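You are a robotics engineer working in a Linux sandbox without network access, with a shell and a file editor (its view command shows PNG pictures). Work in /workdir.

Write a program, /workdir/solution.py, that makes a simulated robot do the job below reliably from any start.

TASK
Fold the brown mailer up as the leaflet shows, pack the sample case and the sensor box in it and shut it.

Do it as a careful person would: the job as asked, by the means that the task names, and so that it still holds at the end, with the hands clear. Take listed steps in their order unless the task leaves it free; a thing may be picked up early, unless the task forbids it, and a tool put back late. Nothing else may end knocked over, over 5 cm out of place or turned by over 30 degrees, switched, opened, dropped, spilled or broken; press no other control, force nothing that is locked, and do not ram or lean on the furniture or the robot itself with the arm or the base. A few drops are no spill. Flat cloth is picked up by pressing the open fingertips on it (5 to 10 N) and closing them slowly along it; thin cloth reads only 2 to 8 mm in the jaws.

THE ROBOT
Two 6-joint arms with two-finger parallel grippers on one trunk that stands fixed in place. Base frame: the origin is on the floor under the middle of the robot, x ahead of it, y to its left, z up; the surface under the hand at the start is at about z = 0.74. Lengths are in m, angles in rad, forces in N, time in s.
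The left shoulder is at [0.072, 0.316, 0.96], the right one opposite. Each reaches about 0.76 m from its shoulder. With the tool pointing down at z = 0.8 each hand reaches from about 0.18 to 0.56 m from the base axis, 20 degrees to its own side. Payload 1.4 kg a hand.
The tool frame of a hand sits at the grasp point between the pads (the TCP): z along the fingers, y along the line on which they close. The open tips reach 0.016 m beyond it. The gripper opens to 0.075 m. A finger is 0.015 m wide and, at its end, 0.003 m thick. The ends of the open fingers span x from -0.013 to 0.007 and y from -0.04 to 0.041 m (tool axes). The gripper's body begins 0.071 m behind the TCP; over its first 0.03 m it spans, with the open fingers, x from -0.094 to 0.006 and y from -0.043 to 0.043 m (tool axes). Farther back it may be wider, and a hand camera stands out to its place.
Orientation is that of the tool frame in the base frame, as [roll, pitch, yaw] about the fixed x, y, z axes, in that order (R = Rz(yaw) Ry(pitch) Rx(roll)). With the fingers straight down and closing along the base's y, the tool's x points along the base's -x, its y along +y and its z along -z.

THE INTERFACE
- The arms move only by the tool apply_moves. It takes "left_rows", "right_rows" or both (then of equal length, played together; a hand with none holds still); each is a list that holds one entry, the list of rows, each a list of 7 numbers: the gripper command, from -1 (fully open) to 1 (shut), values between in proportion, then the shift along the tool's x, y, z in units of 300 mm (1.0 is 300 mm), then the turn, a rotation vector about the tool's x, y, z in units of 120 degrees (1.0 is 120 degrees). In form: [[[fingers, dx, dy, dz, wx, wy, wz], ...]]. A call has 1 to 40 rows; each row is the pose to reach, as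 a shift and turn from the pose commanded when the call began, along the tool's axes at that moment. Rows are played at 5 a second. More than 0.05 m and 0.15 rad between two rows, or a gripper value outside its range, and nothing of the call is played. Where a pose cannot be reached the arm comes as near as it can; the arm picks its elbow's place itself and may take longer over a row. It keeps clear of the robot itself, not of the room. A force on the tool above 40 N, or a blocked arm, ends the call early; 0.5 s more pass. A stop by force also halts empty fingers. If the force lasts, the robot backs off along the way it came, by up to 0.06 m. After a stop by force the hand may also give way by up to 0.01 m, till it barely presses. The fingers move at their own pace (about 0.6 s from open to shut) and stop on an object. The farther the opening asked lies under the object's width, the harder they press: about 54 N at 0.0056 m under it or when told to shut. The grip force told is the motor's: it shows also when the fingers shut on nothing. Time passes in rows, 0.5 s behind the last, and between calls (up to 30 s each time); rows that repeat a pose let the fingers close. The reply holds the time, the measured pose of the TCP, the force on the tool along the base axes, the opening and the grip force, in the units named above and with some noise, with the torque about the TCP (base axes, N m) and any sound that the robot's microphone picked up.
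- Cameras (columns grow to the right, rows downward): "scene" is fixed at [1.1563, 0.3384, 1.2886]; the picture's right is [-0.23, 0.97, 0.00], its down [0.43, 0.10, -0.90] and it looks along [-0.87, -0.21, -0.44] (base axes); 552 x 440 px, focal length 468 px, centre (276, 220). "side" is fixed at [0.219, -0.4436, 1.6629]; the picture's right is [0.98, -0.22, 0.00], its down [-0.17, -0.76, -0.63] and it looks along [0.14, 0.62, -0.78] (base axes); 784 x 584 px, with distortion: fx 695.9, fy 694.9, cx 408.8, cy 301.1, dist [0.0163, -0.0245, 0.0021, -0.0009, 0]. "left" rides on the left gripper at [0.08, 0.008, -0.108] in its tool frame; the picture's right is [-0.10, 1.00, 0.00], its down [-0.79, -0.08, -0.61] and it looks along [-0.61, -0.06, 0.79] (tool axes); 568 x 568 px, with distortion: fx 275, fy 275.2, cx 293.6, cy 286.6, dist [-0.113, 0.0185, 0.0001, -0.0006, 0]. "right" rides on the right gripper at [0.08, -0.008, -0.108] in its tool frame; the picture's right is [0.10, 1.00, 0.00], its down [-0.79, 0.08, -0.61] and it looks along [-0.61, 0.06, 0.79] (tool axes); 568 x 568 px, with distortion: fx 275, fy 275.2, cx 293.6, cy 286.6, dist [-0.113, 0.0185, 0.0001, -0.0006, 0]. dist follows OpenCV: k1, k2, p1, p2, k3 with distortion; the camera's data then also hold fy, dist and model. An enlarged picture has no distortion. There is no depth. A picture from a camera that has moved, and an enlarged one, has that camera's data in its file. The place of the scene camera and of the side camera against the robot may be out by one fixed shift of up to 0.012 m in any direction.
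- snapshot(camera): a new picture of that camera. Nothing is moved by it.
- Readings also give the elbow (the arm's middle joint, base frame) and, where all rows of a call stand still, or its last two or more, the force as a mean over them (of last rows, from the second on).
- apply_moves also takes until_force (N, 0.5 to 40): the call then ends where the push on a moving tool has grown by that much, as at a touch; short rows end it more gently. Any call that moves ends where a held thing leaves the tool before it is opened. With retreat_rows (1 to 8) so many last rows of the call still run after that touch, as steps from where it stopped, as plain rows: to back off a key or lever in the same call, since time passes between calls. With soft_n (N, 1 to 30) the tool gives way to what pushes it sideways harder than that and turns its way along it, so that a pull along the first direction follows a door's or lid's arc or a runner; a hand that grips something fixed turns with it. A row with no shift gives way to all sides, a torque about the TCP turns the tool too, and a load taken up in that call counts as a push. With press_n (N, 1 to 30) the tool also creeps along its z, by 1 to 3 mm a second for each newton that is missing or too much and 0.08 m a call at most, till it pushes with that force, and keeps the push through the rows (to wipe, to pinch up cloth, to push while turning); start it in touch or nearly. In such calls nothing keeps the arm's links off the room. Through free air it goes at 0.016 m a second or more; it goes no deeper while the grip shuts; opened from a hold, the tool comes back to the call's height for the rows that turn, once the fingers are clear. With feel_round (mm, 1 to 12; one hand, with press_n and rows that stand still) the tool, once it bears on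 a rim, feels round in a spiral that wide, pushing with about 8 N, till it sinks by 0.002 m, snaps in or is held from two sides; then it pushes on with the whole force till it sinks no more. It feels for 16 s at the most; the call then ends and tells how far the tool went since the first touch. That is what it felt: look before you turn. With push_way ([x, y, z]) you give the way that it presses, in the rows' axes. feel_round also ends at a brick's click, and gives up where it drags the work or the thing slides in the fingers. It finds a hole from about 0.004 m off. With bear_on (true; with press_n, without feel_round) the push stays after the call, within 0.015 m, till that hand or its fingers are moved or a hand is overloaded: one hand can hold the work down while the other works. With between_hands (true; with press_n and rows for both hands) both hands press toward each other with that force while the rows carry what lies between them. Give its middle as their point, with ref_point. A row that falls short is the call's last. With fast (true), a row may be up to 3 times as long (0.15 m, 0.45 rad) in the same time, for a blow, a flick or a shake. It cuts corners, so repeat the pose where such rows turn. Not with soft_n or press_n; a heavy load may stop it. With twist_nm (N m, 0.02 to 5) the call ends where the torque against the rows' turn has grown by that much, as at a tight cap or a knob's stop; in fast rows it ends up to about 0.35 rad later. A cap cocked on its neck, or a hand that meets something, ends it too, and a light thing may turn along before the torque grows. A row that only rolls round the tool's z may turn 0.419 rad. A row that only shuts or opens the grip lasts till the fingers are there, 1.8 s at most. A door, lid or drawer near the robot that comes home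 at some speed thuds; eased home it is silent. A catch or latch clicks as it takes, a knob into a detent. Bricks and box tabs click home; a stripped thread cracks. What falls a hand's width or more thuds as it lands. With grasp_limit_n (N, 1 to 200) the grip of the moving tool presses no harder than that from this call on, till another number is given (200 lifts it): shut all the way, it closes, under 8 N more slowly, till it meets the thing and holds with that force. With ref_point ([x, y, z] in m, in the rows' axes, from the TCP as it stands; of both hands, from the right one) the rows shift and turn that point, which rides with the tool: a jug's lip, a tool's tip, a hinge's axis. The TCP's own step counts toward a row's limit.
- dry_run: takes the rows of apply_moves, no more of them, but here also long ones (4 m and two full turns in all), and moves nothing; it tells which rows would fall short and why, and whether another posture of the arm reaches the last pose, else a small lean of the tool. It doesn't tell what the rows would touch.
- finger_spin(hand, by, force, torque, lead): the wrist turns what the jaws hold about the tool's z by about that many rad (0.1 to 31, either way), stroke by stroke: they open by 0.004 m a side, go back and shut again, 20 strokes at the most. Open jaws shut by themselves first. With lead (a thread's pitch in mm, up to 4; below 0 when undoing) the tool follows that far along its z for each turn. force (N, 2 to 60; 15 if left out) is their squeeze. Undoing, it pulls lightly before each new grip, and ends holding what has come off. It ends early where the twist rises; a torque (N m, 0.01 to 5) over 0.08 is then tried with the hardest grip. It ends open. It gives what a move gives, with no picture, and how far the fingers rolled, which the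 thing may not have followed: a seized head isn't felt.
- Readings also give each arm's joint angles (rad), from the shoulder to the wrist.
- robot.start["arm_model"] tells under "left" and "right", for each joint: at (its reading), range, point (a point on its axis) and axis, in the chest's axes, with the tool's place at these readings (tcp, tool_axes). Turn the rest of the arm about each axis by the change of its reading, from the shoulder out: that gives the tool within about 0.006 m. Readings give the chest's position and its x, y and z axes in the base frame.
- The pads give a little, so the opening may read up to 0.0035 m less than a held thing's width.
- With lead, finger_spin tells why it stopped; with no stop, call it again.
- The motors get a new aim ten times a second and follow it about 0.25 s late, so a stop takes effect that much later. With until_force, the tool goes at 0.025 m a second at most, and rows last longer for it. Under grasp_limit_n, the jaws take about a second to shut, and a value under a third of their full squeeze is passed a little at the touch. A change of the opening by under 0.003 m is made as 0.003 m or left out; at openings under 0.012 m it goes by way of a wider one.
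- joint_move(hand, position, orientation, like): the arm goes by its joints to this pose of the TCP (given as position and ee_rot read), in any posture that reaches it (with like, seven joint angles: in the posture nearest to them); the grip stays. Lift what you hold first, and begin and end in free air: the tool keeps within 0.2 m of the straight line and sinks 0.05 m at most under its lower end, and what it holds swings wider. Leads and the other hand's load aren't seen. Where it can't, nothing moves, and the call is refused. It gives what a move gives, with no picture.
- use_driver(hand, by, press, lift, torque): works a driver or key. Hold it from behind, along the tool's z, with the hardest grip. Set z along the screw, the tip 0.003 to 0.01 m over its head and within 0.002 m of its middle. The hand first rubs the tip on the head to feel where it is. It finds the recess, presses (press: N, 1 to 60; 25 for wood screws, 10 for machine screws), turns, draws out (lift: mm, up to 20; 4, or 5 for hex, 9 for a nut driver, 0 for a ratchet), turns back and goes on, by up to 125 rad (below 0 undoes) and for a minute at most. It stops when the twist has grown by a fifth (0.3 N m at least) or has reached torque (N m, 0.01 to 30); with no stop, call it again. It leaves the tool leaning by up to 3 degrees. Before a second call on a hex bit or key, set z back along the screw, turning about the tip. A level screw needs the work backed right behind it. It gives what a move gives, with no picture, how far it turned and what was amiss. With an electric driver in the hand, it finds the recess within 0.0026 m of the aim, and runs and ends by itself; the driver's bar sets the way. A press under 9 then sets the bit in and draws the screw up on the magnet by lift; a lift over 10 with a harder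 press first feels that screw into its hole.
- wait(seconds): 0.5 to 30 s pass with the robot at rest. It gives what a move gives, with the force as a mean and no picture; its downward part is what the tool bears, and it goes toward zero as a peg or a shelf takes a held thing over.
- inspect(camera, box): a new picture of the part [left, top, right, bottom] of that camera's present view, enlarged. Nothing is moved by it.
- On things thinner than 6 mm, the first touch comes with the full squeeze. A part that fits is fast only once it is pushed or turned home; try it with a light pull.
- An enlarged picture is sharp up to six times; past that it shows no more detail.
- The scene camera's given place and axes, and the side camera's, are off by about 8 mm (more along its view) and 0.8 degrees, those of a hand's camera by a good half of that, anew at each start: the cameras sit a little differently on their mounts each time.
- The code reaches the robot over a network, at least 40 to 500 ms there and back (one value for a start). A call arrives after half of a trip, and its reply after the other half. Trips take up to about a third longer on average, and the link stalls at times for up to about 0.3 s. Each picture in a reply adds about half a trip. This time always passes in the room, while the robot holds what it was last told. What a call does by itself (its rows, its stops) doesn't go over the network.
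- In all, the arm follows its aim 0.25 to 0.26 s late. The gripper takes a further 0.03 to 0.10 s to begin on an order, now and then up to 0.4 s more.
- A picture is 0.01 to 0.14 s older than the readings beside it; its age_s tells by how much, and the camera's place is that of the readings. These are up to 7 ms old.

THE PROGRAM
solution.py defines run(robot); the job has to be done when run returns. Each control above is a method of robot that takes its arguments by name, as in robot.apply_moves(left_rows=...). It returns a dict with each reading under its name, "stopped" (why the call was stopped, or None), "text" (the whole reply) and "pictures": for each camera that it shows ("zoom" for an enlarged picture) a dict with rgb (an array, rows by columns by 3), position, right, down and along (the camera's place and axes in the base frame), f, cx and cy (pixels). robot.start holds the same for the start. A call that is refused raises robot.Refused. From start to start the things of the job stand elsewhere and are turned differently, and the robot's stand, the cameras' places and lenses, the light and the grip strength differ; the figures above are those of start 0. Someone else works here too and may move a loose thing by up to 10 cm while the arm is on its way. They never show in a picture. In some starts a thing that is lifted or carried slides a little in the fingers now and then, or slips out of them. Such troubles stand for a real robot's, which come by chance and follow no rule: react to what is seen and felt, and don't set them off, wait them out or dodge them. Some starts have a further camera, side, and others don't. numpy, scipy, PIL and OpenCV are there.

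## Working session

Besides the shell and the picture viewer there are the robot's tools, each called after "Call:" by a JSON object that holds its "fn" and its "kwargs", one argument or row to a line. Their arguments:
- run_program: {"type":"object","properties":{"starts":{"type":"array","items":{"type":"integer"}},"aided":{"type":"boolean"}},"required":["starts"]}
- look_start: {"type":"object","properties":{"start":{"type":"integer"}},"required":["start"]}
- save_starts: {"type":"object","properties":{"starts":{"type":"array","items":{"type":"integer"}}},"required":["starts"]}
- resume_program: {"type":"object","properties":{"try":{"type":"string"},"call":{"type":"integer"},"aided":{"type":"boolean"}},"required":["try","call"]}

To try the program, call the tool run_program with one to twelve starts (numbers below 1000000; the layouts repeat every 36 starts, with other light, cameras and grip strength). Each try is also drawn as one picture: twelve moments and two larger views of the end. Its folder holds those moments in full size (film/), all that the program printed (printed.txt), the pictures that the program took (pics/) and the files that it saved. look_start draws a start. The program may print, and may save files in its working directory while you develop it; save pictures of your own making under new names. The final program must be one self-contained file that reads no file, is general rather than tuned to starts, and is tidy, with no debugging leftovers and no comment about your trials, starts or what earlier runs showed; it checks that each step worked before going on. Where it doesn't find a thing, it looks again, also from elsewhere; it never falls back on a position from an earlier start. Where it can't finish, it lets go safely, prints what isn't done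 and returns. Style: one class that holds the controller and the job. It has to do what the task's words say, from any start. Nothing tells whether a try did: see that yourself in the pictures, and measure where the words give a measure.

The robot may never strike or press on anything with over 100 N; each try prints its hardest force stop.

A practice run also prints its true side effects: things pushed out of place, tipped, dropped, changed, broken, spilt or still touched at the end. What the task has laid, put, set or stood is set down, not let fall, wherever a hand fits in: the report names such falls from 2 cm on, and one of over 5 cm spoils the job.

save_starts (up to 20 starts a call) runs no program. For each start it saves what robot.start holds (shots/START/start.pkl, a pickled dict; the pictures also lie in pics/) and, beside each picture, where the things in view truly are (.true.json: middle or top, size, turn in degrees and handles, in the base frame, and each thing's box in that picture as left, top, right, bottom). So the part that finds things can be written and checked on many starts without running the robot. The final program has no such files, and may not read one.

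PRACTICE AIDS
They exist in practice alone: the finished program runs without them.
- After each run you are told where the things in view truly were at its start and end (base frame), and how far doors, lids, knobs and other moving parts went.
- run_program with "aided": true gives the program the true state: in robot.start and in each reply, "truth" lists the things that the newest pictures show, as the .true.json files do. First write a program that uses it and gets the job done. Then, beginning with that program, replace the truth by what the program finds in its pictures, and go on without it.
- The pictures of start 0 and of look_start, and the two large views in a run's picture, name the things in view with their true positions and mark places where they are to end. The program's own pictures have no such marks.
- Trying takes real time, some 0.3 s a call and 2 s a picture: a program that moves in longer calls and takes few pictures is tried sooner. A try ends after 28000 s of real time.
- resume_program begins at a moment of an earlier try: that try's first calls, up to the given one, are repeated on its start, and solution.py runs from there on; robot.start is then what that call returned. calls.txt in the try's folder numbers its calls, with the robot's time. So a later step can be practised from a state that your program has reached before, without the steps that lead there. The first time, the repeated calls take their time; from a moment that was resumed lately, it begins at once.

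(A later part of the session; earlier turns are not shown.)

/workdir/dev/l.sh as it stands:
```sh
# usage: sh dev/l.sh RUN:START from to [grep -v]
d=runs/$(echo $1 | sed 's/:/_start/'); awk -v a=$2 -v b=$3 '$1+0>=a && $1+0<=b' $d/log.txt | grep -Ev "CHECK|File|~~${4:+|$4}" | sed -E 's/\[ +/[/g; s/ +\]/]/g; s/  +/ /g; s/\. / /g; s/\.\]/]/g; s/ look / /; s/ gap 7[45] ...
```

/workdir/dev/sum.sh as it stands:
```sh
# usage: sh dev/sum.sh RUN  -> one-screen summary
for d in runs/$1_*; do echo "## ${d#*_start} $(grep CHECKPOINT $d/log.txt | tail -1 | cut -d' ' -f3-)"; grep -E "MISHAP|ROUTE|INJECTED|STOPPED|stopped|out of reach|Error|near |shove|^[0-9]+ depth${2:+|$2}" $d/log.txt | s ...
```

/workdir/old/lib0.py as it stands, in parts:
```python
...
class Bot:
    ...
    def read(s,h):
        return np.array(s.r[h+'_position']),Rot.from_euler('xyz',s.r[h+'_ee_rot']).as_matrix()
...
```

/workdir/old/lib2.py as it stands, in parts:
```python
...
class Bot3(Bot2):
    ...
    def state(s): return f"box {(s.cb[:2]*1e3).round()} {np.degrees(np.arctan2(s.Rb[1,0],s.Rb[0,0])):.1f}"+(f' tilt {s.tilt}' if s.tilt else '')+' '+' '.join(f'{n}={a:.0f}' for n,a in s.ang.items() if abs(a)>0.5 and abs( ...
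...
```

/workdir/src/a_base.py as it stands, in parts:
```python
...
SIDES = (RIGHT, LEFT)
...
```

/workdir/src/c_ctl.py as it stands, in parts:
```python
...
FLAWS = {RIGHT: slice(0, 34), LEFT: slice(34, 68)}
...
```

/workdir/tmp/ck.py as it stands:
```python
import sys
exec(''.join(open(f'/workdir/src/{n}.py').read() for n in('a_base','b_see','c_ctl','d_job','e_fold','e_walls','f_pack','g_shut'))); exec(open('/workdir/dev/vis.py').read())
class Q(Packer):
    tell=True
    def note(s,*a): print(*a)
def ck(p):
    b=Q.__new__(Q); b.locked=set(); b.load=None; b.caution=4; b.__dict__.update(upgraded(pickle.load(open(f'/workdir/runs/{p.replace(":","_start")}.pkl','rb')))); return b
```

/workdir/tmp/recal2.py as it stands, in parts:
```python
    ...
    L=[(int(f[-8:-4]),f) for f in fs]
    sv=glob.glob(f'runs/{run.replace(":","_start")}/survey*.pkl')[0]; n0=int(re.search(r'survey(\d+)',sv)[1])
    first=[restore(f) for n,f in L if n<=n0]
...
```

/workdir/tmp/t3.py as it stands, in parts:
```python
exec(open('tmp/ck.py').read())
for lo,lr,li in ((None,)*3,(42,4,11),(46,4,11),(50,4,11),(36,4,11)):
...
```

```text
truly, at the start (base frame, m): brown mailer middle [0.272, -0.018, 0.741], turned -73.0 degrees; sample case middle [0.261, 0.427, 0.749], turned 77.0 degrees; brown mailer inside top [0.275, -0.017, 0.743], turned -73.0 degrees; sensor box middle [0.312, -0.451, 0.75], turned -15.0 degrees; brown mailer right inner wall middle [0.332, -0.221, 0.741], turned to 0.0 degrees (shut 90.0, open 0.0); brown mailer right wall top middle [0.322, -0.188, 0.741], turned to 0.0 degrees (shut 90.0, open 0.0); brown mailer right front ear middle [0.216, -0.175, 0.741], turned to -0.0 degrees (shut 90.0, open 0.0); brown mailer right outer wall middle [0.312, -0.153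, 0.741], turned to 0.0 degrees (shut 90.0, open 0.0); brown mailer left inner wall middle [0.211, 0.185, 0.741], turned to 0.0 degrees (shut 90.0, open 0.0); brown mailer left lid wing middle [0.427, 0.155, 0.741], turned to 0.0 degrees (shut 90.0, open 0.0); brown mailer left back ear middle [0.327, 0.139, 0.741], turned to 0.0 degrees (shut 90.0, open 0.0); brown mailer left wall top middle [0.221, 0.151, 0.741], turned to 0.0 degrees (shut 90.0, open 0.0)
truly, at the end (base frame, m): brown mailer middle [0.29, 0.095, 0.808], turned -83.0 degrees; sample case middle [0.261, 0.427, 0.749], turned 77.0 degrees; brown mailer inside top [0.291, 0.095, 0.804], turned -83.0 degrees; sensor box middle [0.312, -0.451, 0.75], turned -15.0 degrees; brown mailer left front ear middle [0.308, 0.209, 0.849], turned to 78.4 degrees (shut 90.0, open 0.0); brown mailer left inner wall middle [0.332, 0.29, 0.811], turned to 10.4 degrees (shut 90.0, open 0.0); brown mailer left wall top middle [0.309, 0.263, 0.81], turned to 4.2 degrees (shut 90.0, open 0.0); brown mailer left outer wall middle [0.292, 0.232, 0.809], turned to 34.2 degrees (shut 90.0, open 0.0); brown mailer front wall middle [0.318, 0.098, 0.879], turned to 85.0 degrees (shut 90.0, open 0.0); brown mailer left back ear middle [0.311, 0.207, 0.771], turned to 81.8 degrees (shut 90.0, open 0.0); brown mailer left lid wing middle [0.409, 0.231, 0.742], turned to 0.5 degrees (shut 90.0, open 0.0); brown mailer lid middle [0.422, 0.111, 0.742], turned to 0.1 degrees (shut 90.0, open 0.0); brown mailer back wall middle [0.325, 0.099, 0.741], turned to 87.3 degrees (shut 90.0, open 0.0); brown mailer right front ear middle [0.334, -0.006, 0.849], turned to 89.6 degrees (shut 90.0, open 0.0); brown mailer tuck flap middle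 [0.515, 0.122, 0.742], turned to 0.1 degrees (shut 90.0, open 0.0); brown mailer right outer wall middle [0.335, -0.009, 0.809], turned to 89.6 degrees (shut 90.0, open 0.0)
truly, parts that move: brown mailer right inner wall turns from 90 (shut) to 0 (open) degrees: 0 at the start, 0 to 106.5 on the way, 98.9 at the end; brown mailer right wall top turns from 90 (shut) to 0 (open) degrees: 0 at the start, 0 to 99.2 on the way, 80.3 at the end; brown mailer right front ear turns from 90 (shut) to 0 (open) degrees: -0 at the start, -0 to 133.3 on the way, 89.6 at the end; brown mailer right outer wall turns from 90 (shut) to 0 (open) degrees: 0 at the start, 0 to 108.7 on the way, 89.6 at the end; brown mailer left inner wall turns from 90 (shut) to 0 (open) degrees: 0 at the start, 0 to 30.1 on the way, 10.4 at the end; brown mailer left lid wing turns from 90 (shut) to 0 (open) degrees: 0 at the start, 0 to 0.5 on the way, 0.5 at the end; brown mailer left back ear turns from 90 (shut) to 0 (open) degrees: 0 at the start, 0 to 130 on the way, 81.8 at the end; brown mailer left wall top turns from 90 (shut) to 0 (open) degrees: 0 at the start, 0 to 18.6 on the way, 4.2 at the end
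Trying again to fold the mailer up: a hand met something: stopped in row 6 (left hand): the force on the tool passed its limit at 40 N (the readings are from after the stop); the commanded pose is now the measured one.
Trying again to fold the mailer up: the mailer is not where it was.
Trying again to fold the mailer up: cannot find the mailer.
Stopped: cannot find the mailer. Still to do: fold the mailer up, pack the things, shut the lid.

start 135: the program ran to its end; ended at 940 s after 447 calls; force stops 0; side effects: none; picture: runs/131_start135/film.png
truly, at the start (base frame, m): brown mailer middle [0.539, 0.043, 0.741], turned 94.0 degrees; sample case middle [0.388, 0.29, 0.749], turned -143.0 degrees; brown mailer inside top [0.535, 0.043, 0.743], turned 94.0 degrees; sensor box middle [0.537, -0.27, 0.75], turned 165.0 degrees; brown mailer tuck flap middle [0.249, 0.022, 0.741], turned to -0.0 degrees (shut 90.0, open 0.0); brown mailer right lid wing middle [0.333, 0.15, 0.741], turned to 0.0 degrees (shut 90.0, open 0.0); brown mailer lid middle [0.343, 0.029, 0.741], turned to 0.0 degrees (shut 90.0, open 0.0); brown mailer right back ear middle [0.432, 0.171, 0.741], turned to 0.0 degrees (shut 90.0, open 0.0); brown mailer back wall middle [0.44, 0.036, 0.741], turned to -0.0 degrees (shut 90.0, open 0.0); brown mailer left lid wing middle [0.35, -0.092, 0.741], turned to 0.0 degrees (shut 90.0, open 0.0); brown mailer left back ear middle [0.451, -0.099, 0.741], turned to 0.0 degrees (shut 90.0, open 0.0); brown mailer right outer wall middle [0.529, 0.184, 0.741], turned to 0.0 degrees (shut 90.0, open 0.0); brown mailer right wall top middle [0.526, 0.219, 0.741], turned to 0.0 degrees (shut 90.0, open 0.0); brown mailer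 right inner wall middle [0.524, 0.255, 0.741], turned to 0.0 degrees (shut 90.0, open 0.0); brown mailer left inner wall middle [0.554, -0.169, 0.741], turned to 0.0 degrees (shut 90.0, open 0.0)
truly, at the end (base frame, m): brown mailer middle [0.403, -0.005, 0.741], turned -87.0 degrees; sample case middle [0.385, -0.01, 0.752], turned 95.0 degrees; brown mailer inside top [0.407, -0.005, 0.743], turned -87.0 degrees; sensor box middle [0.442, -0.01, 0.753], turned -87.0 degrees; brown mailer right wall top middle [0.409, -0.11, 0.806], turned to 93.2 degrees (shut 90.0, open 0.0); brown mailer left wall top middle [0.397, 0.1, 0.806], turned to 93.2 degrees (shut 90.0, open 0.0); brown mailer right front ear middle [0.372, -0.112, 0.773], turned to 89.6 degrees (shut 90.0, open 0.0); brown mailer right outer wall middle [0.409, -0.113, 0.774], turned to 89.6 degrees (shut 90.0, open 0.0); brown mailer right lid wing middle [0.408, -0.102, 0.78], turned to 89.1 degrees (shut 90.0, open 0.0); brown mailer right inner wall middle [0.409, -0.106, 0.774], turned to 86.2 degrees (shut 90.0, open 0.0); brown mailer left outer wall middle [0.397, 0.103, 0.774], turned to 89.6 degrees (shut 90.0, open 0.0); brown mailer right back ear middle [0.445, -0.108, 0.772], turned to 89.6 degrees (shut 90.0, open 0.0); brown mailer left lid wing middle [0.397, 0.092, 0.78], turned to 89.1 degrees (shut 90.0, open 0.0); brown mailer left front ear middle [0.36, 0.098, 0.773], turned to 89.6 degrees (shut 90.0, open 0.0); brown mailer left inner wall middle [0.397, 0.096, 0.774], turned to 86.2 degrees (shut 90.0, open 0.0); brown mailer left back ear middle [0.433, 0.102, 0.772], turned to 89.6 degrees (shut 90.0, open 0.0)
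truly, parts that move: brown mailer tuck flap turns from 90 (shut) to 0 (open) degrees: -0 at the start, -0 to 127.3 on the way, 88.8 at the end; brown mailer right lid wing turns from 90 (shut) to 0 (open) degrees: 0 at the start, -0.4 to 92.9 on the way, 89.1 at the end; brown mailer lid turns from 90 (shut) to 0 (open) degrees: 0 at the start, -3.3 to 90.9 on the way, 90.9 at the end; brown mailer right back ear turns from 90 (shut) to 0 (open) degrees: 0 at the start, 0 to 131.6 on the way, 89.6 at the end; brown mailer back wall turns from 90 (shut) to 0 (open) degrees: -0 at the start, -0 to 92 on the way, 91.2 at the end; brown mailer left lid wing turns from 90 (shut) to 0 (open) degrees: 0 at the start, -0.5 to 94.3 on the way, 89.1 at the end; brown mailer left back ear turns from 90 (shut) to 0 (open) degrees: 0 at the start, 0 to 128.6 on the way, 89.6 at the end; brown mailer right outer wall turns from 90 (shut) to 0 (open) degrees: 0 at the start, 0 to 110.8 on the way, 89.6 at the end
The mailer is folded, packed and shut.

start 136: the program ran to its end; ended at 968 s after 422 calls; force stops 0; side effects: none; picture: runs/131_start136/film.png
truly, at the start (base frame, m): brown mailer middle [0.292, 0.105, 0.741], turned -83.0 degrees; sample case middle [0.237, 0.484, 0.749], turned -169.0 degrees; brown mailer inside top [0.296, 0.106, 0.743], turned -83.0 degrees; sensor box middle [0.485, -0.089, 0.75], turned 179.0 degrees; brown mailer left inner wall middle [0.265, 0.316, 0.741], turned to 0.0 degrees (shut 90.0, open 0.0); brown mailer left wall top middle [0.269, 0.281, 0.741], turned to 0.0 degrees (shut 90.0, open 0.0); brown mailer left back ear middle [0.372, 0.252, 0.741], turned to 0.0 degrees (shut 90.0, open 0.0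); brown mailer left outer wall middle [0.274, 0.245, 0.741], turned to 0.0 degrees (shut 90.0, open 0.0); brown mailer left lid wing middle [0.473, 0.251, 0.741], turned to 0.0 degrees (shut 90.0, open 0.0); brown mailer left front ear middle [0.178, 0.227, 0.741], turned to -0.0 degrees (shut 90.0, open 0.0); brown mailer back wall middle [0.39, 0.118, 0.741], turned to -0.0 degrees (shut 90.0, open 0.0); brown mailer lid middle [0.487, 0.13, 0.741], turned to -0.0 degrees (shut 90.0, open 0.0); brown mailer right inner wall middle [0.319, -0.105, 0.741], turned to 0.0 degrees (shut 90.0, open 0.0); brown mailer front wall middle [0.194, 0.093, 0.741], turned to 0.0 degrees (shut 90.0, open 0.0); brown mailer right wall top middle [0.314, -0.07, 0.741], turned to 0.0 degrees (shut 90.0, open 0.0); brown mailer tuck flap middle [0.58, 0.142, 0.741], turned to -0.0 degrees (shut 90.0, open 0.0)
truly, at the end (base frame, m): brown mailer middle [0.395, -0.002, 0.741], turned -87.0 degrees; sample case middle [0.38, 0.003, 0.752], turned 94.0 degrees; brown mailer inside top [0.399, -0.002, 0.743], turned -87.0 degrees; brown mailer right wall top middle [0.401, -0.107, 0.806], turned to 93.2 degrees (shut 90.0, open 0.0); brown mailer left wall top middle [0.389, 0.103, 0.806], turned to 93.0 degrees (shut 90.0, open 0.0); brown mailer right outer wall middle [0.402, -0.111, 0.774], turned to 89.6 degrees (shut 90.0, open 0.0); brown mailer right front ear middle [0.364, -0.11, 0.773], turned to 89.6 degrees (shut 90.0, open 0.0); brown mailer left outer wall middle [0.388, 0.106, 0.774], turned to 89.6 degrees (shut 90.0, open 0.0); brown mailer right lid wing middle [0.401, -0.1, 0.78], turned to 89.1 degrees (shut 90.0, open 0.0); brown mailer right inner wall middle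 [0.401, -0.104, 0.774], turned to 86.1 degrees (shut 90.0, open 0.0); brown mailer left lid wing middle [0.389, 0.095, 0.78], turned to 89.1 degrees (shut 90.0, open 0.0); brown mailer left inner wall middle [0.389, 0.099, 0.774], turned to 86.4 degrees (shut 90.0, open 0.0); brown mailer left front ear middle [0.352, 0.1, 0.773], turned to 89.6 degrees (shut 90.0, open 0.0); brown mailer left back ear middle [0.424, 0.105, 0.772], turned to 89.6 degrees (shut 90.0, open 0.0); brown mailer right back ear middle [0.437, -0.105, 0.772], turned to 89.6 degrees (shut 90.0, open 0.0); brown mailer lid middle [0.395, -0.002, 0.804], turned to 90.9 degrees (shut 90.0, open 0.0)
truly, parts that move: brown mailer left inner wall turns from 90 (shut) to 0 (open) degrees: 0 at the start, 0 to 110.5 on the way, 86.4 at the end; brown mailer left wall top turns from 90 (shut) to 0 (open) degrees: 0 at the start, 0 to 99.2 on the way, 93 at the end; brown mailer left back ear turns from 90 (shut) to 0 (open) degrees: 0 at the start, 0 to 127.5 on the way, 89.6 at the end; brown mailer left outer wall turns from 90 (shut) to 0 (open) degrees: 0 at the start, 0 to 109.6 on the way, 89.6 at the end; brown mailer left lid wing turns from 90 (shut) to 0 (open) degrees: 0 at the start, -0.1 to 95 on the way, 89.1 at the end; brown mailer left front ear turns from 90 (shut) to 0 (open) degrees: -0 at the start, -0 to 131.6 on the way, 89.6 at the end; brown mailer back wall turns from 90 (shut) to 0 (open) degrees: -0 at the start, -0.4 to 91.6 on the way, 91.2 at the end; brown mailer lid turns from 90 (shut) to 0 (open) degrees: -0 at the start, -0.5 to 90.9 on the way, 90.9 at the end
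The mailer is folded, packed and shut.

start 137: the program ran to its end; ended at 942 s after 400 calls; force stops 0; side effects: none; picture: runs/131_start137/film.png
truly, at the start (base frame, m): brown mailer middle [0.347, 0.041, 0.741], turned -101.0 degrees; sample case middle [0.436, 0.375, 0.749], turned -109.0 degrees; brown mailer inside top [0.351, 0.041, 0.743], turned -101.0 degrees; sensor box middle [0.382, -0.423, 0.75], turned -60.0 degrees; brown mailer left outer wall middle [0.373, 0.18, 0.741], turned to 0.0 degrees (shut 90.0, open 0.0); brown mailer left wall top middle [0.38, 0.215, 0.741], turned to 0.0 degrees (shut 90.0, open 0.0); brown mailer left front ear middle [0.276, 0.192, 0.741], turned to -0.0 degrees (shut 90.0, open 0.0); brown mailer left inner wall middle [0.386, 0.25, 0.741], turned to 0.0 degrees (shut 90.0, open 0.0); brown mailer left back ear middle [0.468, 0.156, 0.741], turned to 0.0 degrees (shut 90.0, open 0.0); brown mailer front wall middle [0.25, 0.06, 0.741], turned to 0.0 degrees (shut 90.0, open 0.0); brown mailer back wall middle [0.445, 0.023, 0.741], turned to -0.0 degrees (shut 90.0, open 0.0); brown mailer left lid wing middle [0.564, 0.124, 0.741], turned to 0.0 degrees (shut 90.0, open 0.0); brown mailer lid middle [0.54, 0.005, 0.741], turned to -0.0 degrees (shut 90.0, open 0.0); brown mailer right outer wall middle [0.321, -0.097, 0.741], turned to 0.0 degrees (shut 90.0, open 0.0); brown mailer right front ear middle [0.226, -0.073, 0.741], turned to -0.0 degrees (shut 90.0, open 0.0); brown mailer right back ear middle [0.418, -0.109, 0.741], turned to 0.0 degrees (shut 90.0, open 0.0)
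truly, at the end (base frame, m): brown mailer middle [0.399, -0.002, 0.741], turned -89.0 degrees; sample case middle [0.382, -0.006, 0.752], turned 94.0 degrees; brown mailer inside top [0.403, -0.002, 0.743], turned -89.0 degrees; sensor box middle [0.437, -0.008, 0.753], turned 92.0 degrees; brown mailer right wall top middle [0.401, -0.107, 0.806], turned to 93.1 degrees (shut 90.0, open 0.0); brown mailer left wall top middle [0.396, 0.103, 0.806], turned to 93.0 degrees (shut 90.0, open 0.0); brown mailer right outer wall middle [0.401, -0.11, 0.774], turned to 89.6 degrees (shut 90.0, open 0.0); brown mailer right front ear middle [0.364, -0.108, 0.773], turned to 89.6 degrees (shut 90.0, open 0.0); brown mailer left outer wall middle [0.396, 0.107, 0.774], turned to 89.6 degrees (shut 90.0, open 0.0); brown mailer right lid wing middle [0.4, -0.099, 0.78], turned to 89.1 degrees (shut 90.0, open 0.0); brown mailer right inner wall middle [0.401, -0.103, 0.774], turned to 86.3 degrees (shut 90.0, open 0.0); brown mailer left front ear middle [0.359, 0.103, 0.773], turned to 89.6 degrees (shut 90.0, open 0.0); brown mailer left lid wing middle [0.396, 0.096, 0.78], turned to 89.1 degrees (shut 90.0, open 0.0); brown mailer left inner wall middle [0.396, 0.1, 0.774], turned to 86.4 degrees (shut 90.0, open 0.0); brown mailer right back ear middle [0.437, -0.106, 0.772], turned to 89.6 degrees (shut 90.0, open 0.0); brown mailer left back ear middle [0.432, 0.104, 0.772], turned to 89.6 degrees (shut 90.0, open 0.0)
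truly, parts that move: brown mailer left outer wall turns from 90 (shut) to 0 (open) degrees: 0 at the start, 0 to 110.7 on the way, 89.6 at the end; brown mailer left wall top turns from 90 (shut) to 0 (open) degrees: 0 at the start, 0 to 99.2 on the way, 93 at the end; brown mailer left front ear turns from 90 (shut) to 0 (open) degrees: -0 at the start, -0 to 132.6 on the way, 89.6 at the end; brown mailer left inner wall turns from 90 (shut) to 0 (open) degrees: 0 at the start, 0 to 110 on the way, 86.4 at the end; brown mailer left back ear turns from 90 (shut) to 0 (open) degrees: 0 at the start, 0 to 129.4 on the way, 89.6 at the end; brown mailer front wall turns from 90 (shut) to 0 (open) degrees: 0 at the start, -0.2 to 92 on the way, 89.2 at the end; brown mailer back wall turns from 90 (shut) to 0 (open) degrees: -0 at the start, -0.2 to 92 on the way, 91.1 at the end; brown mailer left lid wing turns from 90 (shut) to 0 (open) degrees: 0 at the start, 0 to 95.5 on the way, 89.1 at the end
The mailer is folded, packed and shut.

start 138: the program ran to its end; ended at 983 s after 424 calls; force stops 0; side effects: none; picture: runs/131_start138/film.png
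truly, at the start (base frame, m): brown mailer middle [0.4, 0.117, 0.741], turned -84.0 degrees; sample case middle [0.614, 0.409, 0.749], turned 15.0 degrees; brown mailer inside top [0.404, 0.117, 0.743], turned -84.0 degrees; sensor box middle [0.606, -0.156, 0.75], turned -111.0 degrees; brown mailer left inner wall middle [0.377, 0.328, 0.741], turned to 0.0 degrees (shut 90.0, open 0.0); brown mailer left wall top middle [0.381, 0.293, 0.741], turned to 0.0 degrees (shut 90.0, open 0.0); brown mailer right inner wall middle [0.423, -0.094, 0.741], turned to 0.0 degrees (shut 90.0, open 0.0); brown mailer left front ear middle [0.288, 0.24, 0.741], turned to -0.0 degrees (shut 90.0, open 0.0); brown mailer left outer wall middle [0.385, 0.257, 0.741], turned to 0.0 degrees (shut 90.0, open 0.0); brown mailer right wall top middle [0.419, -0.059, 0.741], turned to 0.0 degrees (shut 90.0, open 0.0); brown mailer right front ear middle [0.318, -0.028, 0.741], turned to -0.0 degrees (shut 90.0, open 0.0); brown mailer left back ear middle [0.483, 0.262, 0.741], turned to 0.0 degrees (shut 90.0, open 0.0); brown mailer right outer wall middle [0.415, -0.023, 0.741], turned to 0.0 degrees (shut 90.0, open 0.0)
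truly, at the end (base frame, m): brown mailer middle [0.406, -0.006, 0.741], turned -88.0 degrees; sample case middle [0.393, -0.006, 0.752], turned -87.0 degrees; brown mailer inside top [0.41, -0.006, 0.743], turned -88.0 degrees; sensor box middle [0.445, -0.011, 0.753], turned -87.0 degrees; brown mailer right wall top middle [0.41, -0.111, 0.806], turned to 93.2 degrees (shut 90.0, open 0.0); brown mailer left wall top middle [0.402, 0.099, 0.806], turned to 93.4 degrees (shut 90.0, open 0.0); brown mailer right front ear middle [0.373, -0.113, 0.773], turned to 89.6 degrees (shut 90.0, open 0.0); brown mailer right outer wall middle [0.41, -0.115, 0.774], turned to 89.6 degrees (shut 90.0, open 0.0); brown mailer right lid wing middle [0.41, -0.103, 0.78], turned to 89.1 degrees (shut 90.0, open 0.0); brown mailer right inner wall middle [0.41, -0.107, 0.774], turned to 86.2 degrees (shut 90.0, open 0.0); brown mailer left outer wall middle [0.402, 0.102, 0.774], turned to 89.6 degrees (shut 90.0, open 0.0); brown mailer left front ear middle [0.365, 0.097, 0.773], turned to 89.6 degrees (shut 90.0, open 0.0); brown mailer left lid wing middle [0.402, 0.091, 0.78], turned to 89.1 degrees (shut 90.0, open 0.0); brown mailer left inner wall middle [0.402, 0.095, 0.774], turned to 86.0 degrees (shut 90.0, open 0.0); brown mailer left back ear middle [0.438, 0.1, 0.772], turned to 89.6 degrees (shut 90.0, open 0.0); brown mailer lid middle [0.406, -0.006, 0.804], turned to 90.9 degrees (shut 90.0, open 0.0)
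truly, parts that move: brown mailer left inner wall turns from 90 (shut) to 0 (open) degrees: 0 at the start, 0 to 106.9 on the way, 86 at the end; brown mailer left wall top turns from 90 (shut) to 0 (open) degrees: 0 at the start, 0 to 100 on the way, 93.4 at the end; brown mailer right inner wall turns from 90 (shut) to 0 (open) degrees: 0 at the start, 0 to 107.3 on the way, 86.2 at the end; brown mailer left front ear turns from 90 (shut) to 0 (open) degrees: -0 at the start, -0 to 130 on the way, 89.6 at the end; brown mailer left outer wall turns from 90 (shut) to 0 (open) degrees: 0 at the start, 0 to 109.5 on the way, 89.6 at the end; brown mailer right wall top turns from 90 (shut) to 0 (open) degrees: 0 at the start, 0 to 99.2 on the way, 93.2 at the end; brown mailer right front ear turns from 90 (shut) to 0 (open) degrees: -0 at the start, -0 to 132.8 on the way, 89.6 at the end; brown mailer left back ear turns from 90 (shut) to 0 (open) degrees: 0 at the start, 0 to 126.8 on the way, 89.6 at the end
The mailer is folded, packed and shut.

start 139: the program ran to its end; ended at 847 s after 413 calls; force stops 0; side effects: none; picture: runs/131_start139/film.png
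truly, at the start (base frame, m): brown mailer middle [0.38, -0.007, 0.741], turned -78.0 degrees; sample case middle [0.467, 0.326, 0.749], turned 150.0 degrees; brown mailer inside top [0.384, -0.006, 0.743], turned -78.0 degrees; sensor box middle [0.428, -0.388, 0.75], turned 50.0 degrees; brown mailer right front ear middle [0.314, -0.159, 0.741], turned to -0.0 degrees (shut 90.0, open 0.0); brown mailer front wall middle [0.284, -0.028, 0.741], turned to 0.0 degrees (shut 90.0, open 0.0); brown mailer right outer wall middle [0.41, -0.145, 0.741], turned to 0.0 degrees (shut 90.0, open 0.0); brown mailer right wall top middle [0.418, -0.18, 0.741], turned to 0.0 degrees (shut 90.0, open 0.0); brown mailer right inner wall middle [0.426, -0.214, 0.741], turned to 0.0 degrees (shut 90.0, open 0.0); brown mailer right back ear middle [0.505, -0.118, 0.741], turned to 0.0 degrees (shut 90.0, open 0.0); brown mailer back wall middle [0.477, 0.014, 0.741], turned to -0.0 degrees (shut 90.0, open 0.0); brown mailer left front ear middle [0.256, 0.104, 0.741], turned to -0.0 degrees (shut 90.0, open 0.0); brown mailer left outer wall middle [0.35, 0.131, 0.741], turned to 0.0 degrees (shut 90.0, open 0.0); brown mailer left inner wall middle [0.335, 0.2, 0.741], turned to 0.0 degrees (shut 90.0, open 0.0); brown mailer right lid wing middle [0.6, -0.083, 0.741], turned to 0.0 degrees (shut 90.0, open 0.0); brown mailer left wall top middle [0.343, 0.166, 0.741], turned to 0.0 degrees (shut 90.0, open 0.0)
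truly, at the end (base frame, m): brown mailer middle [0.399, -0.004, 0.741], turned -87.0 degrees; sample case middle [0.385, -0.008, 0.752], turned 95.0 degrees; brown mailer inside top [0.403, -0.004, 0.743], turned -87.0 degrees; sensor box middle [0.44, -0.014, 0.753], turned -87.0 degrees; brown mailer right wall top middle [0.405, -0.109, 0.806], turned to 93.0 degrees (shut 90.0, open 0.0); brown mailer left wall top middle [0.394, 0.101, 0.806], turned to 93.3 degrees (shut 90.0, open 0.0); brown mailer right outer wall middle [0.405, -0.112, 0.774], turned to 89.6 degrees (shut 90.0, open 0.0); brown mailer right front ear middle [0.368, -0.111, 0.773], turned to 89.6 degrees (shut 90.0, open 0.0); brown mailer left outer wall middle [0.394, 0.105, 0.774], turned to 89.6 degrees (shut 90.0, open 0.0); brown mailer right lid wing middle [0.404, -0.101, 0.78], turned to 89.1 degrees (shut 90.0, open 0.0); brown mailer right inner wall middle [0.404, -0.105, 0.774], turned to 86.3 degrees (shut 90.0, open 0.0); brown mailer left lid wing middle [0.394, 0.094, 0.78], turned to 89.1 degrees (shut 90.0, open 0.0); brown mailer left front ear middle [0.357, 0.099, 0.773], turned to 89.6 degrees (shut 90.0, open 0.0); brown mailer left inner wall middle [0.394, 0.098, 0.774], turned to 86.1 degrees (shut 90.0, open 0.0); brown mailer left back ear middle [0.43, 0.103, 0.772], turned to 89.6 degrees (shut 90.0, open 0.0); brown mailer right back ear middle [0.441, -0.107, 0.772], turned to 89.6 degrees (shut 90.0, open 0.0)
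truly, parts that move: brown mailer right front ear turns from 90 (shut) to 0 (open) degrees: -0 at the start, -0 to 131.3 on the way, 89.6 at the end; brown mailer front wall turns from 90 (shut) to 0 (open) degrees: 0 at the start, -0.1 to 92 on the way, 89.2 at the end; brown mailer right outer wall turns from 90 (shut) to 0 (open) degrees: 0 at the start, 0 to 109.7 on the way, 89.6 at the end; brown mailer right wall top turns from 90 (shut) to 0 (open) degrees: 0 at the start, 0 to 99.2 on the way, 93 at the end; brown mailer right inner wall turns from 90 (shut) to 0 (open) degrees: 0 at the start, 0 to 110 on the way, 86.3 at the end; brown mailer right back ear turns from 90 (shut) to 0 (open) degrees: 0 at the start, 0 to 130.1 on the way, 89.6 at the end; brown mailer back wall turns from 90 (shut) to 0 (open) degrees: -0 at the start, -0 to 91.9 on the way, 91.1 at the end; brown mailer left front ear turns from 90 (shut) to 0 (open) degrees: -0 at the start, -0 to 132.4 on the way, 89.6 at the end
The mailer is folded, packed and shut.

start 140: the program ran to its end; ended at 899 s after 401 calls; force stops 0; side effects: none; picture: runs/131_start140/film.png
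truly, at the start (base frame, m): brown mailer middle [0.498, -0.007, 0.741], turned 46.0 degrees; sample case middle [0.541, 0.42, 0.749], turned -74.0 degrees; brown mailer inside top [0.495, -0.004, 0.743], turned 46.0 degrees; sensor box middle [0.429, -0.358, 0.75], turned -149.0 degrees; brown mailer left inner wall middle [0.35, -0.16, 0.741], turned to 0.0 degrees (shut 90.0, open 0.0); brown mailer left wall top middle [0.375, -0.134, 0.741], turned to 0.0 degrees (shut 90.0, open 0.0); brown mailer left back ear middle [0.334, -0.036, 0.741], turned to 0.0 degrees (shut 90.0, open 0.0); brown mailer left outer wall middle [0.4, -0.108, 0.741], turned to 0.0 degrees (shut 90.0, open 0.0); brown mailer left lid wing middle [0.271, 0.043, 0.741], turned to 0.0 degrees (shut 90.0, open 0.0); brown mailer left front ear middle [0.474, -0.172, 0.741], turned to -0.0 degrees (shut 90.0, open 0.0); brown mailer back wall middle [0.426, 0.062, 0.741], turned to -0.0 degrees (shut 90.0, open 0.0); brown mailer lid middle [0.356, 0.13, 0.741], turned to 0.0 degrees (shut 90.0, open 0.0); brown mailer front wall middle [0.569, -0.075, 0.741], turned to 0.0 degrees (shut 90.0, open 0.0); brown mailer tuck flap middle [0.289, 0.195, 0.741], turned to -0.0 degrees (shut 90.0, open 0.0); brown mailer right lid wing middle [0.439, 0.218, 0.741], turned to 0.0 degrees (shut 90.0, open 0.0); brown mailer right back ear middle [0.521, 0.158, 0.741], turned to 0.0 degrees (shut 90.0, open 0.0)
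truly, at the end (base frame, m): brown mailer middle [0.398, -0.005, 0.741], turned -87.0 degrees; sample case middle [0.384, -0.007, 0.752], turned 93.0 degrees; brown mailer inside top [0.402, -0.005, 0.743], turned -87.0 degrees; sensor box middle [0.437, -0.006, 0.753], turned -87.0 degrees; brown mailer right wall top middle [0.403, -0.11, 0.806], turned to 93.3 degrees (shut 90.0, open 0.0); brown mailer left wall top middle [0.393, 0.1, 0.806], turned to 93.0 degrees (shut 90.0, open 0.0); brown mailer right outer wall middle [0.403, -0.113, 0.774], turned to 89.6 degrees (shut 90.0, open 0.0); brown mailer right front ear middle [0.366, -0.112, 0.773], turned to 89.6 degrees (shut 90.0, open 0.0); brown mailer right lid wing middle [0.402, -0.102, 0.78], turned to 89.1 degrees (shut 90.0, open 0.0); brown mailer right inner wall middle [0.403, -0.106, 0.774], turned to 86.1 degrees (shut 90.0, open 0.0); brown mailer left outer wall middle [0.393, 0.104, 0.774], turned to 89.6 degrees (shut 90.0, open 0.0); brown mailer right back ear middle [0.439, -0.108, 0.772], turned to 89.6 degrees (shut 90.0, open 0.0); brown mailer left lid wing middle [0.393, 0.092, 0.78], turned to 89.1 degrees (shut 90.0, open 0.0); brown mailer left front ear middle [0.356, 0.098, 0.773], turned to 89.6 degrees (shut 90.0, open 0.0); brown mailer left inner wall middle [0.393, 0.096, 0.774], turned to 86.4 degrees (shut 90.0, open 0.0); brown mailer left back ear middle [0.429, 0.102, 0.772], turned to 89.6 degrees (shut 90.0, open 0.0)
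truly, parts that move: brown mailer left inner wall turns from 90 (shut) to 0 (open) degrees: 0 at the start, 0 to 110.2 on the way, 86.4 at the end; brown mailer left wall top turns from 90 (shut) to 0 (open) degrees: 0 at the start, 0 to 99.2 on the way, 93 at the end; brown mailer left back ear turns from 90 (shut) to 0 (open) degrees: 0 at the start, 0 to 128.5 on the way, 89.6 at the end; brown mailer left outer wall turns from 90 (shut) to 0 (open) degrees: 0 at the start, 0 to 109.8 on the way, 89.6 at the end; brown mailer left lid wing turns from 90 (shut) to 0 (open) degrees: 0 at the start, 0 to 93.6 on the way, 89.1 at the end; brown mailer left front ear turns from 90 (shut) to 0 (open) degrees: -0 at the start, -0 to 129.9 on the way, 89.6 at the end; brown mailer back wall turns from 90 (shut) to 0 (open) degrees: -0 at the start, -0 to 92 on the way, 91.2 at the end; brown mailer lid turns from 90 (shut) to 0 (open) degrees: 0 at the start, -0.6 to 90.9 on the way, 90.9 at the end
The mailer is folded, packed and shut.
```

```bash
cd /workdir; H=12 W=170 sh dev/sum.sh 131 VIA; W=200 sh dev/l.sh 131:134 215 275
```

```text
## 116 work t 1185.7 real 1454 cpu 97
34 depth 832.0
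48 sensor box near [626.8 -124.7 34.7] 1.04
291 VIA right [16, 18, 12, 6, 3, 14, 0]
328 VIA left [18, 20, 14, 8, 4, 17, 1]
362 VIA left [30, 31, 32, 12, 0]
378 VIA right [30, 26, 31, 11, 0]
379 VIA left [31, 33, 24, 2, 0]
389 VIA left [31, 30, 33, 13, 0]
425 VIA left [38, 25, 41, 5, 0]
427 > stopped in row 19 (left hand): the force on the tool passed its limit at 40 N (the readings are from after the stop); the commanded pose is now the measured one
427 STOPPED False False [1.4 -0.2 1. ] [-18.7 -2.7 15.7]
427 MISHAP a hand met something: stopped in row 19 (left hand): the force on the tool passed its limit at 40 N (the readings are from after the stop); the commanded pose 
## 125 work t 1442.6 real 1899 cpu 317
34 depth 752.0
57 > stopped in row 4 (right hand): the arm was blocked (hand on something outside); the commanded pose is now the measured one
57 STOPPED True True [2.8 -2.1 -9.3] [1. -3.6 2.1]
69 > stopped in row 9 (right hand): the arm was blocked (hand on something outside); the commanded pose is now the measured one
69 STOPPED True True [1.3 -4.8 0.4] [-0.1 -3.5 2.1]
91 > stopped in row 9 (right hand): the arm was blocked (hand on something outside); the commanded pose is now the measured one
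91 STOPPED True True [-0.1 -0.8 -1.5] [-0.3 -3.2 1.6]
93 > stopped in row 4 (right hand): the arm was blocked (hand on something outside); the commanded pose is now the measured one
93 STOPPED True True [2. 0.4 -7.3] [-0.8 -3.4 2.1]
110 MISHAP the back ear does not stay up [crease_blank, place_blank, f, crease]
144 > stopped in row 4 (right hand): the arm was blocked (hand on something outside); the commanded pose is now the measured one
144 STOPPED True True [2.4 3.2 -9.4] [-0.5 -2.4 2.2]
## 126 work t 1007.9 real 1277 cpu 77
35 depth 664.0
38 sensor box near [278.6 -174.7 -154.9] 0.81
257 VIA right [20, 22, 17, 18, 10, 26, 13]
257 ROUTE lacks right 9.83
291 VIA left [19, 21, 17, 16, 10, 23, 8]
291 ROUTE lacks left 8.39
326 VIA left [31, 29, 31, 13, 0]
342 VIA right [33, 31, 31, 16, 2, 33, 20]
343 VIA left [32, 33, 25, 3, 0]
353 VIA left [31, 28, 31, 14, 0]
389 VIA left [39, 28, 42, 11, 0]
## 129 work t 947.4 real 1188 cpu 68
34 depth 680.0
264 VIA right [18, 19, 13, 8, 4, 18, 3]
298 VIA left [18, 20, 15, 8, 5, 18, 2]
332 VIA left [31, 28, 30, 14, 0]
348 VIA right [31, 28, 31, 13, 0]
349 VIA left [32, 33, 25, 3, 0]
359 VIA left [31, 29, 31, 14, 0]
395 VIA left [36, 32, 39, 11, 0]
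## 133 work t 924.9 real 1228 cpu 78
34 depth 704.0
252 VIA right [20, 21, 16, 21, 16, 25, 16]
252 ROUTE lacks right 16.38
286 VIA left [19, 21, 16, 15, 9, 25, 9]
286 ROUTE lacks left 9.26
317 VIA left [31, 28, 31, 14, 0]
332 VIA right [31, 28, 32, 13, 0]
333 VIA left [33, 31, 26, 2, 0]
341 VIA left [31, 29, 32, 14, 0]
377 VIA left [36, 23, 39, 5, 0]
## 134 work t 839.5 real 1153 cpu 318
36 depth 656.0
239 > stopped in row 6 (left hand): the force on the tool passed its limit at 40 N (the readings are from after the stop); the commanded pose is now the measured one
239 STOPPED False True [2.7 -3.4 -4.2] [4.3 4.9 8.4]
239 MISHAP a hand met something: stopped in row 6 (left hand): the force on the tool passed its limit at 40 N (the readings are from after the stop); the commanded pose i
243 VIA left [13, 1, 15, 1, 3, 13, 1]
244 VIA left [13, 1, 16, 1, 3, 13, 1]
263 VIA right [6, 7, 9, 10, 17, 6, 12]
263 ROUTE lacks right 6.26
266 MISHAP the mailer is not where it was [fold_tray, f, crease, sight]
308 MISHAP cannot find the mailer [find_mailer]
346 MISHAP cannot find the mailer [find_mailer]
## 135 work t 939.0 real 1184 cpu 69
34 depth 792.0
286 VIA right [20, 22, 17, 17, 10, 26, 12]
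286 ROUTE lacks right 9.92
320 VIA left [19, 21, 16, 13, 9, 20, 6]
320 ROUTE lacks left 5.75
354 VIA left [30, 27, 30, 13, 0]
369 VIA right [31, 31, 33, 17, 1, 31, 19]
370 VIA left [30, 33, 23, 2, 0]
380 VIA left [30, 26, 31, 12, 0]
416 VIA left [35, 24, 38, 6, 0]
## 136 work t 966.2 real 1217 cpu 69
35 depth 664.0
263 VIA right [19, 21, 17, 12, 7, 21, 7]
263 ROUTE lacks right 6.84
297 VIA left [19, 21, 16, 12, 8, 23, 6]
297 ROUTE lacks left 6.18
332 VIA left [31, 29, 32, 14, 0]
347 VIA right [30, 31, 33, 14, 1, 30, 18]
348 VIA left [33, 33, 25, 3, 0]
356 VIA left [31, 31, 33, 15, 1, 31, 18]
392 VIA left [34, 20, 36, 4, 0]
## 137 work t 939.7 real 1210 cpu 65
34 depth 712.0
241 VIA right [20, 23, 17, 20, 12, 27, 15]
241 ROUTE lacks right 11.91
275 VIA left [20, 22, 17, 17, 10, 24, 9]
275 ROUTE lacks left 9.06
309 VIA left [29, 26, 31, 11, 0]
325 VIA right [32, 31, 32, 16, 1, 32, 20]
326 VIA left [30, 32, 21, 1, 0]
335 VIA left [29, 27, 31, 12, 0]
371 VIA left [38, 30, 42, 13, 0]
## 138 work t 981.5 real 1249 cpu 73
34 depth 792.0
263 VIA right [20, 22, 17, 20, 12, 26, 13]
263 ROUTE lacks right 11.87
297 VIA left [19, 22, 17, 18, 10, 24, 10]
297 ROUTE lacks left 9.98
331 VIA left [31, 28, 30, 13, 0]
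347 VIA right [31, 29, 32, 13, 0]
348 VIA left [31, 33, 24, 2, 0]
358 VIA left [31, 28, 30, 13, 0]
394 VIA left [37, 24, 40, 4, 0]
## 139 work t 846.1 real 1099 cpu 50
34 depth 760.0
252 VIA right [19, 21, 16, 14, 9, 26, 10]
252 ROUTE lacks right 8.95
286 VIA left [19, 21, 16, 15, 9, 23, 8]
286 ROUTE lacks left 8.03
320 VIA left [31, 27, 30, 13, 0]
337 VIA right [31, 31, 33, 15, 0, 31, 19]
338 VIA left [31, 33, 24, 2, 0]
348 VIA left [30, 26, 31, 12, 0]
384 VIA left [36, 28, 40, 8, 0]
## 140 work t 897.4 real 1145 cpu 50
34 depth 744.0
242 VIA right [20, 22, 17, 19, 10, 25, 13]
242 ROUTE lacks right 10.45
276 VIA left [19, 22, 17, 16, 10, 24, 9]
276 ROUTE lacks left 8.69
309 VIA left [29, 26, 31, 12, 0]
325 VIA right [31, 31, 33, 14, 0]
326 VIA left [30, 33, 23, 2, 0]
334 VIA left [31, 27, 30, 13, 0]
370 VIA left [38, 23, 40, 5, 0]
215 ANEW right [0.7 4.7 17.5]
217 r 0.72 d[-1.8 1.1 0.1] box[364.8 -7 -89.5] e[-0.2 -1 -0.5] rfe=90(-) ro=47(0.8) lo=47!35(0.9)
219 pinch r err [2.1 5.8 12.1] gap 2.0 rbe:75 lo:35
220 top r err [-2.7 2.4 8.9] gap 2.0 box[370 -5 -87] rbe:93 lfe:89 lbe:88 lo:34
221 both l err [1.7 -1.9 -1.4] gap 68.0 rbe:93 lfe:89 lbe:94 lo:37
225 r 0.81 d[0.2 -11.4 0] box[372.2 -6 -87.8] e[2.2 -1 -0.8] front=89(0.9) back=90(0.9) rfe=86(0.7) rbe=88(0.7) lfe=89(-) lbe=95(-) lo=46!37(0.4)
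225 == latch 1
227 r 0.86 d[0.8 -0.7 0.1] box[372.8 -5.2 -87.8] e[2.8 -0.2 -0.8] lo=47!37(-)
230 upright r err [8.4 -2.7 -5] gap 50.7 rfe:90 ro:90 rr:17 ri:21 lo:37
232 level r err [-0.1 -3.4 -2.4] gap 51.0 rfe:90 ro:90 rr:72 ri:22 lo:37
235 ridge r err [-1.7 -4.4 -2.9] gap 52.0 rfe:90 ro:90 rr:99 ri:23 lo:37
237 past r err [-10.6 -1.5 -2.9] gap 36.4 rfe:90 ro:89 rr:99 ri:33 lo:37
238 deep r err [-7.6 -3.4 -3.9] gap 39.4 rfe:90 ro:89 rr:98 ri:55 lo:37
239 > stopped in row 6 (left hand): the force on the tool passed its limit at 40 N (the readings are from after the stop); the commanded pose is now the measured one
239 STOP of 8 r last [32.1 28.5 117.7 19 98.7 27.7] read [32.1 29.2 117.5 20.3 97.6 28.5] off [-8 -0.4 -2.3]
239 STOPPED False True [2.7 -3.4 -4.2] [4.3 4.9 8.4]
239 MISHAP a hand met something: stopped in row 6 (left hand): the force on the tool passed its limit at 40 N (the readings are from after the stop); the commanded pose is now the measured one ['f', '
241 > heard: click, click
243 VIA left [13, 1, 15, 1, 3, 13, 1]
244 VIA left [13, 1, 16, 1, 3, 13, 1]
244 TIGHT ['left'] {'limit': 9}
263 l 0.84 d[-0.2 -0.2 -0.2] box[370.7 -6.3 -87.9] e[0.7 -1.3 0.1] front=84(0.7) lid=-3!0(-) rfe=79(-) rbe=74(-) ro=90(-) rr=85!80(0.6) ri=92!99(0.9) lfe=80(0.9) lbe=84(1.0) lo=39(0.8) lr=1!4(-) li=7!
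263 r 0.90 d[0.5 0.4 0] box[370.4 -6 -87.9] e[0.4 -1 0.1] rfe=86!90(-) rbe=86!90(-) rr=84!80(0.8) ri=93!99(-) lo=39!36(1.0) lr=0!4(-) li=7!10(0.8)
263 l 0.89 d[-0.6 0.5 0.2] box[370.1 -6.3 -87.9] e[0.1 -1.3 0.1] rfe=86!90(-) rbe=86!90(-) ri=95!99(1.0) lr=1!4(-) li=7!10(-)
263 == fold_tray
263 == crease ('outer', -1)
263 VIA right [6, 7, 9, 10, 17, 6, 12]
263 ROUTE lacks right 6.26
266 r 0.02 d[0 0 0] box[370.1 -6.3 -87.9] e[80.1 -101.3 -4.9] rfe=86!90(-) rbe=86!90(-) ri=95!99(-) lo=38!34(-) lr=1!4(-) li=7!10(-)
266 MISHAP the mailer is not where it was ['f', 'fold_tray', 'f', 'crease', 'sight']
```

```bash
cd /workdir && W=190 sh dev/l.sh 131:125 45 235 "stopped in row|STOPPED" | grep -vE "^[0-9]+ [lr] 0\.[0-9]" | cut -c1-150; grep -E "STOP of|MISHAP" runs/131_start125/log.txt | awk '$1>235' | cut -c1-250; python3 - <<'E'
exec(open('tmp/ck.py').read())
for r in ('131:125','131:134','131:126','128:125'):
    b=ck(r+'/'+sorted(glob.glob('runs/'+r.replace(':','_start')+'/survey*'))[0].split('/')[-1][:-4])
    print(r,[np.degrees(b.state[FLAWS[s]][:6]).round(1).tolist() for s in SIDES],b.standoff)
E
```

```text
45 == crease_blank
45 haul ('back ear', 1) 1 85 4 4
45 == crease ('back ear', 1)
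55 ease r err [-3.6 2 4]
56 lift r err [-2.9 -1.5 1.7] rbe:4
57 STOP of 4 r last [32 51.4 69.3 33.8 84.2 22.6] read [29.3 53.3 71.2 34.5 90.5 20.2] off [-8.5 50.3 -22.5]
58 bend r err [-33.1 -9.4 -1.6]
61 set r err [-1.6 -2 0.3]
62 swept r err [-2.6 -1.7 0.8]
68 ease r err [-2.3 -1.4 2.5]
69 STOP of 9 r last [32 52.9 71.6 29.4 82.1 22.5] read [29.3 53.8 73.1 32.4 90.5 20.4] off [-7.5 55.8 -14.3]
70 lift r err [-36.8 3.2 9.2]
73 set r err [-3.5 -2.1 -0.2]
74 swept r err [-3.8 -1.2 1.9]
80 ease r err [-24.9 4 7.8]
83 set r err [-3.5 -2.7 0.7]
84 swept r err [-1.4 0.5 1.6]
90 ease r err [-3.7 2.7 2.9]
91 STOP of 9 r last [32.4 53.3 70.9 29.1 80.7 22.7] read [29.3 54.2 72.8 31.1 90.5 20.1] off [-3.3 63.6 -17.3]
92 lift r err [-3.1 1 1.5] box[389 47 -79] rbe:4
93 STOP of 4 r last [33.2 51.7 68.8 32.7 81.1 23.4] read [29.5 53.2 70.8 34.1 90.3 20] off [-2.8 67.8 -22.6]
94 bend r err [-49.3 -7.2 1.7]
97 set r err [-4 -0.4 -2]
98 swept r err [-1.8 -0.4 1.2]
104 ease r err [-17 6.3 6.8]
107 set r err [-3.4 -1.8 0.1]
108 swept r err [-3.9 -0.5 -1]
110 MISHAP the back ear does not stay up ['f', 'crease_blank', 'place_blank', 'f', 'crease']
132 == crease_blank
132 haul ('back ear', 1) 1 85 4 4
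132 == crease ('back ear', 1)
142 ease r err [-4 6.1 2.9]
143 lift r err [-3.2 3.7 0.2]
144 STOP of 4 r last [32.3 52.3 67.6 34.6 84.1 22.3] read [29.5 54.4 69.2 34.3 90.6 19.8] off [-3.7 51.3 -24.4]
145 bend r err [-35.8 -8.1 -1.3]
148 set r err [-2.9 -1.3 1.8]
149 swept r err [-2.7 0.3 3.4]
155 ease r err [-4 2.6 2.9]
156 lift r err [-2.4 0.4 1.9] rbe:4
157 STOP of 4 r last [33 52.6 67.1 34.2 82.7 22.9] read [29.8 54.7 68.3 35.9 90.6 20] off [-5.2 59.6 -23.3]
158 bend r err [-41 -7.5 0.1] box[389 49 -78]
161 set r err [-0.1 -2.8 -1.5]
162 swept r err [-3.5 -1.6 3]
168 ease r err [-4.3 7 3.3]
169 lift r err [-3.5 4.4 -0.1]
170 STOP of 4 r last [33.1 52.8 66.7 34.4 82.7 22.7] read [29.8 54.3 68.5 34.8 90.7 20] off [-0.4 59.5 -21.1]
171 bend r err [-40.9 -9.2 -0.7]
174 set r err [-4 -1.1 -1.1]
175 swept r err [-2.6 -0.6 1.1]
181 ease r err [-3.8 2.6 2.9]
182 STOP of 9 r last [32.9 54.4 68.9 30.2 80.6 22.4] read [29.8 55.4 70.5 32.3 90.6 19.8] off [-2.8 64.2 -18]
183 STOP of 5 r last [31.7 54.3 69 30.1 81.9 20.7] read [29.7 55.3 70.2 32.7 90.3 19.5] off [-8.2 49.3 -14]
183 STOP of 5 l last [19.1 44.2 113.5 21.3 79.2 64.7] read [18.4 39.2 112 22.2 70.1 65.6] off [-16.8 43.2 33.7]
207 == crease_blank
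207 haul ('back ear', 1) 1 85 4 4
207 == crease ('back ear', 1)
217 ease r err [-4.4 0.4 2.7] box[388 51 -78]
218 lift r err [-3 -1.5 0.2]
219 STOP of 4 r last [32.8 52.7 66.7 35 84 22.3] read [30.1 54.9 68.3 35.9 90.4 19.8] off [-8.5 51.1 -23.6]
220 bend r err [-35.5 -5.9 2.7]
223 set r err [-4.2 -0.3 3.1]
224 swept r err [-1.2 -1.3 3]
230 ease r err [-3.8 4.2 2.9]
231 lift r err [-2.8 2.7 5.2] rbe:8
232 STOP of 4 r last [33.5 53.1 66 34.7 82.7 22.8] read [30.2 54.7 68.1 35.3 90.7 20.1] off [-2.8 61 -22.6]
233 STOP of 5 r last [33.1 53.1 66.1 34.6 83.3 22.5] read [30.5 54.5 66.7 37.1 90.9 20.1] off [-3.3 52.4 -15.5]
233 STOP of 5 l last [18.6 45.3 115.6 21.4 82.3 64] read [18 38.8 112.7 21.9 70.4 64.8] off [-18.1 67 41.4]
269 STOP of 4 r last [33.2 53.  66.3 35.2 84.1 22.4] read [30.7 55.  66.7 37.2 90.4 20.3] off [ -4.9  47.8 -18.8]
409 STOP of 6 r last [ 60.6  16.2 145.8 -17.4 104.9 -36.2] read [ 61.2  14.8 144.8 -15.1 104.3 -35.6] off [8.2 0.1 4.6]
409 MISHAP a hand met something: stopped in row 6 (right hand): the force on the tool passed its limit at 40 N (the readings are from after the stop); the commanded pose is now the measured one ['f', 'fold_tray', 'f', 'stand_walls', 'raise_front', 'g
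131:125 [[-0.0, 0.6, 0.1, 9.6, -2.5, -1.2], [0.1, 0.6, -0.0, 1.6, 0.3, -2.7]] 18.350909817609477
131:134 [[0.1, 0.4, -0.2, -2.0, 0.7, 0.7], [0.0, 0.4, -0.1, 0.0, 0.5, -0.6]] 0.0
131:126 [[-0.2, 0.7, -0.3, 0.7, -1.8, -2.4], [0.6, 0.4, -0.5, -1.2, 1.1, 0.9]] 0.0
128:125 [[-0.1, 0.3, 0.4, 9.6, -2.4, -0.8], [0.1, 0.5, -0.2, 1.5, 0.4, -2.7]] 20.506870660407372
```

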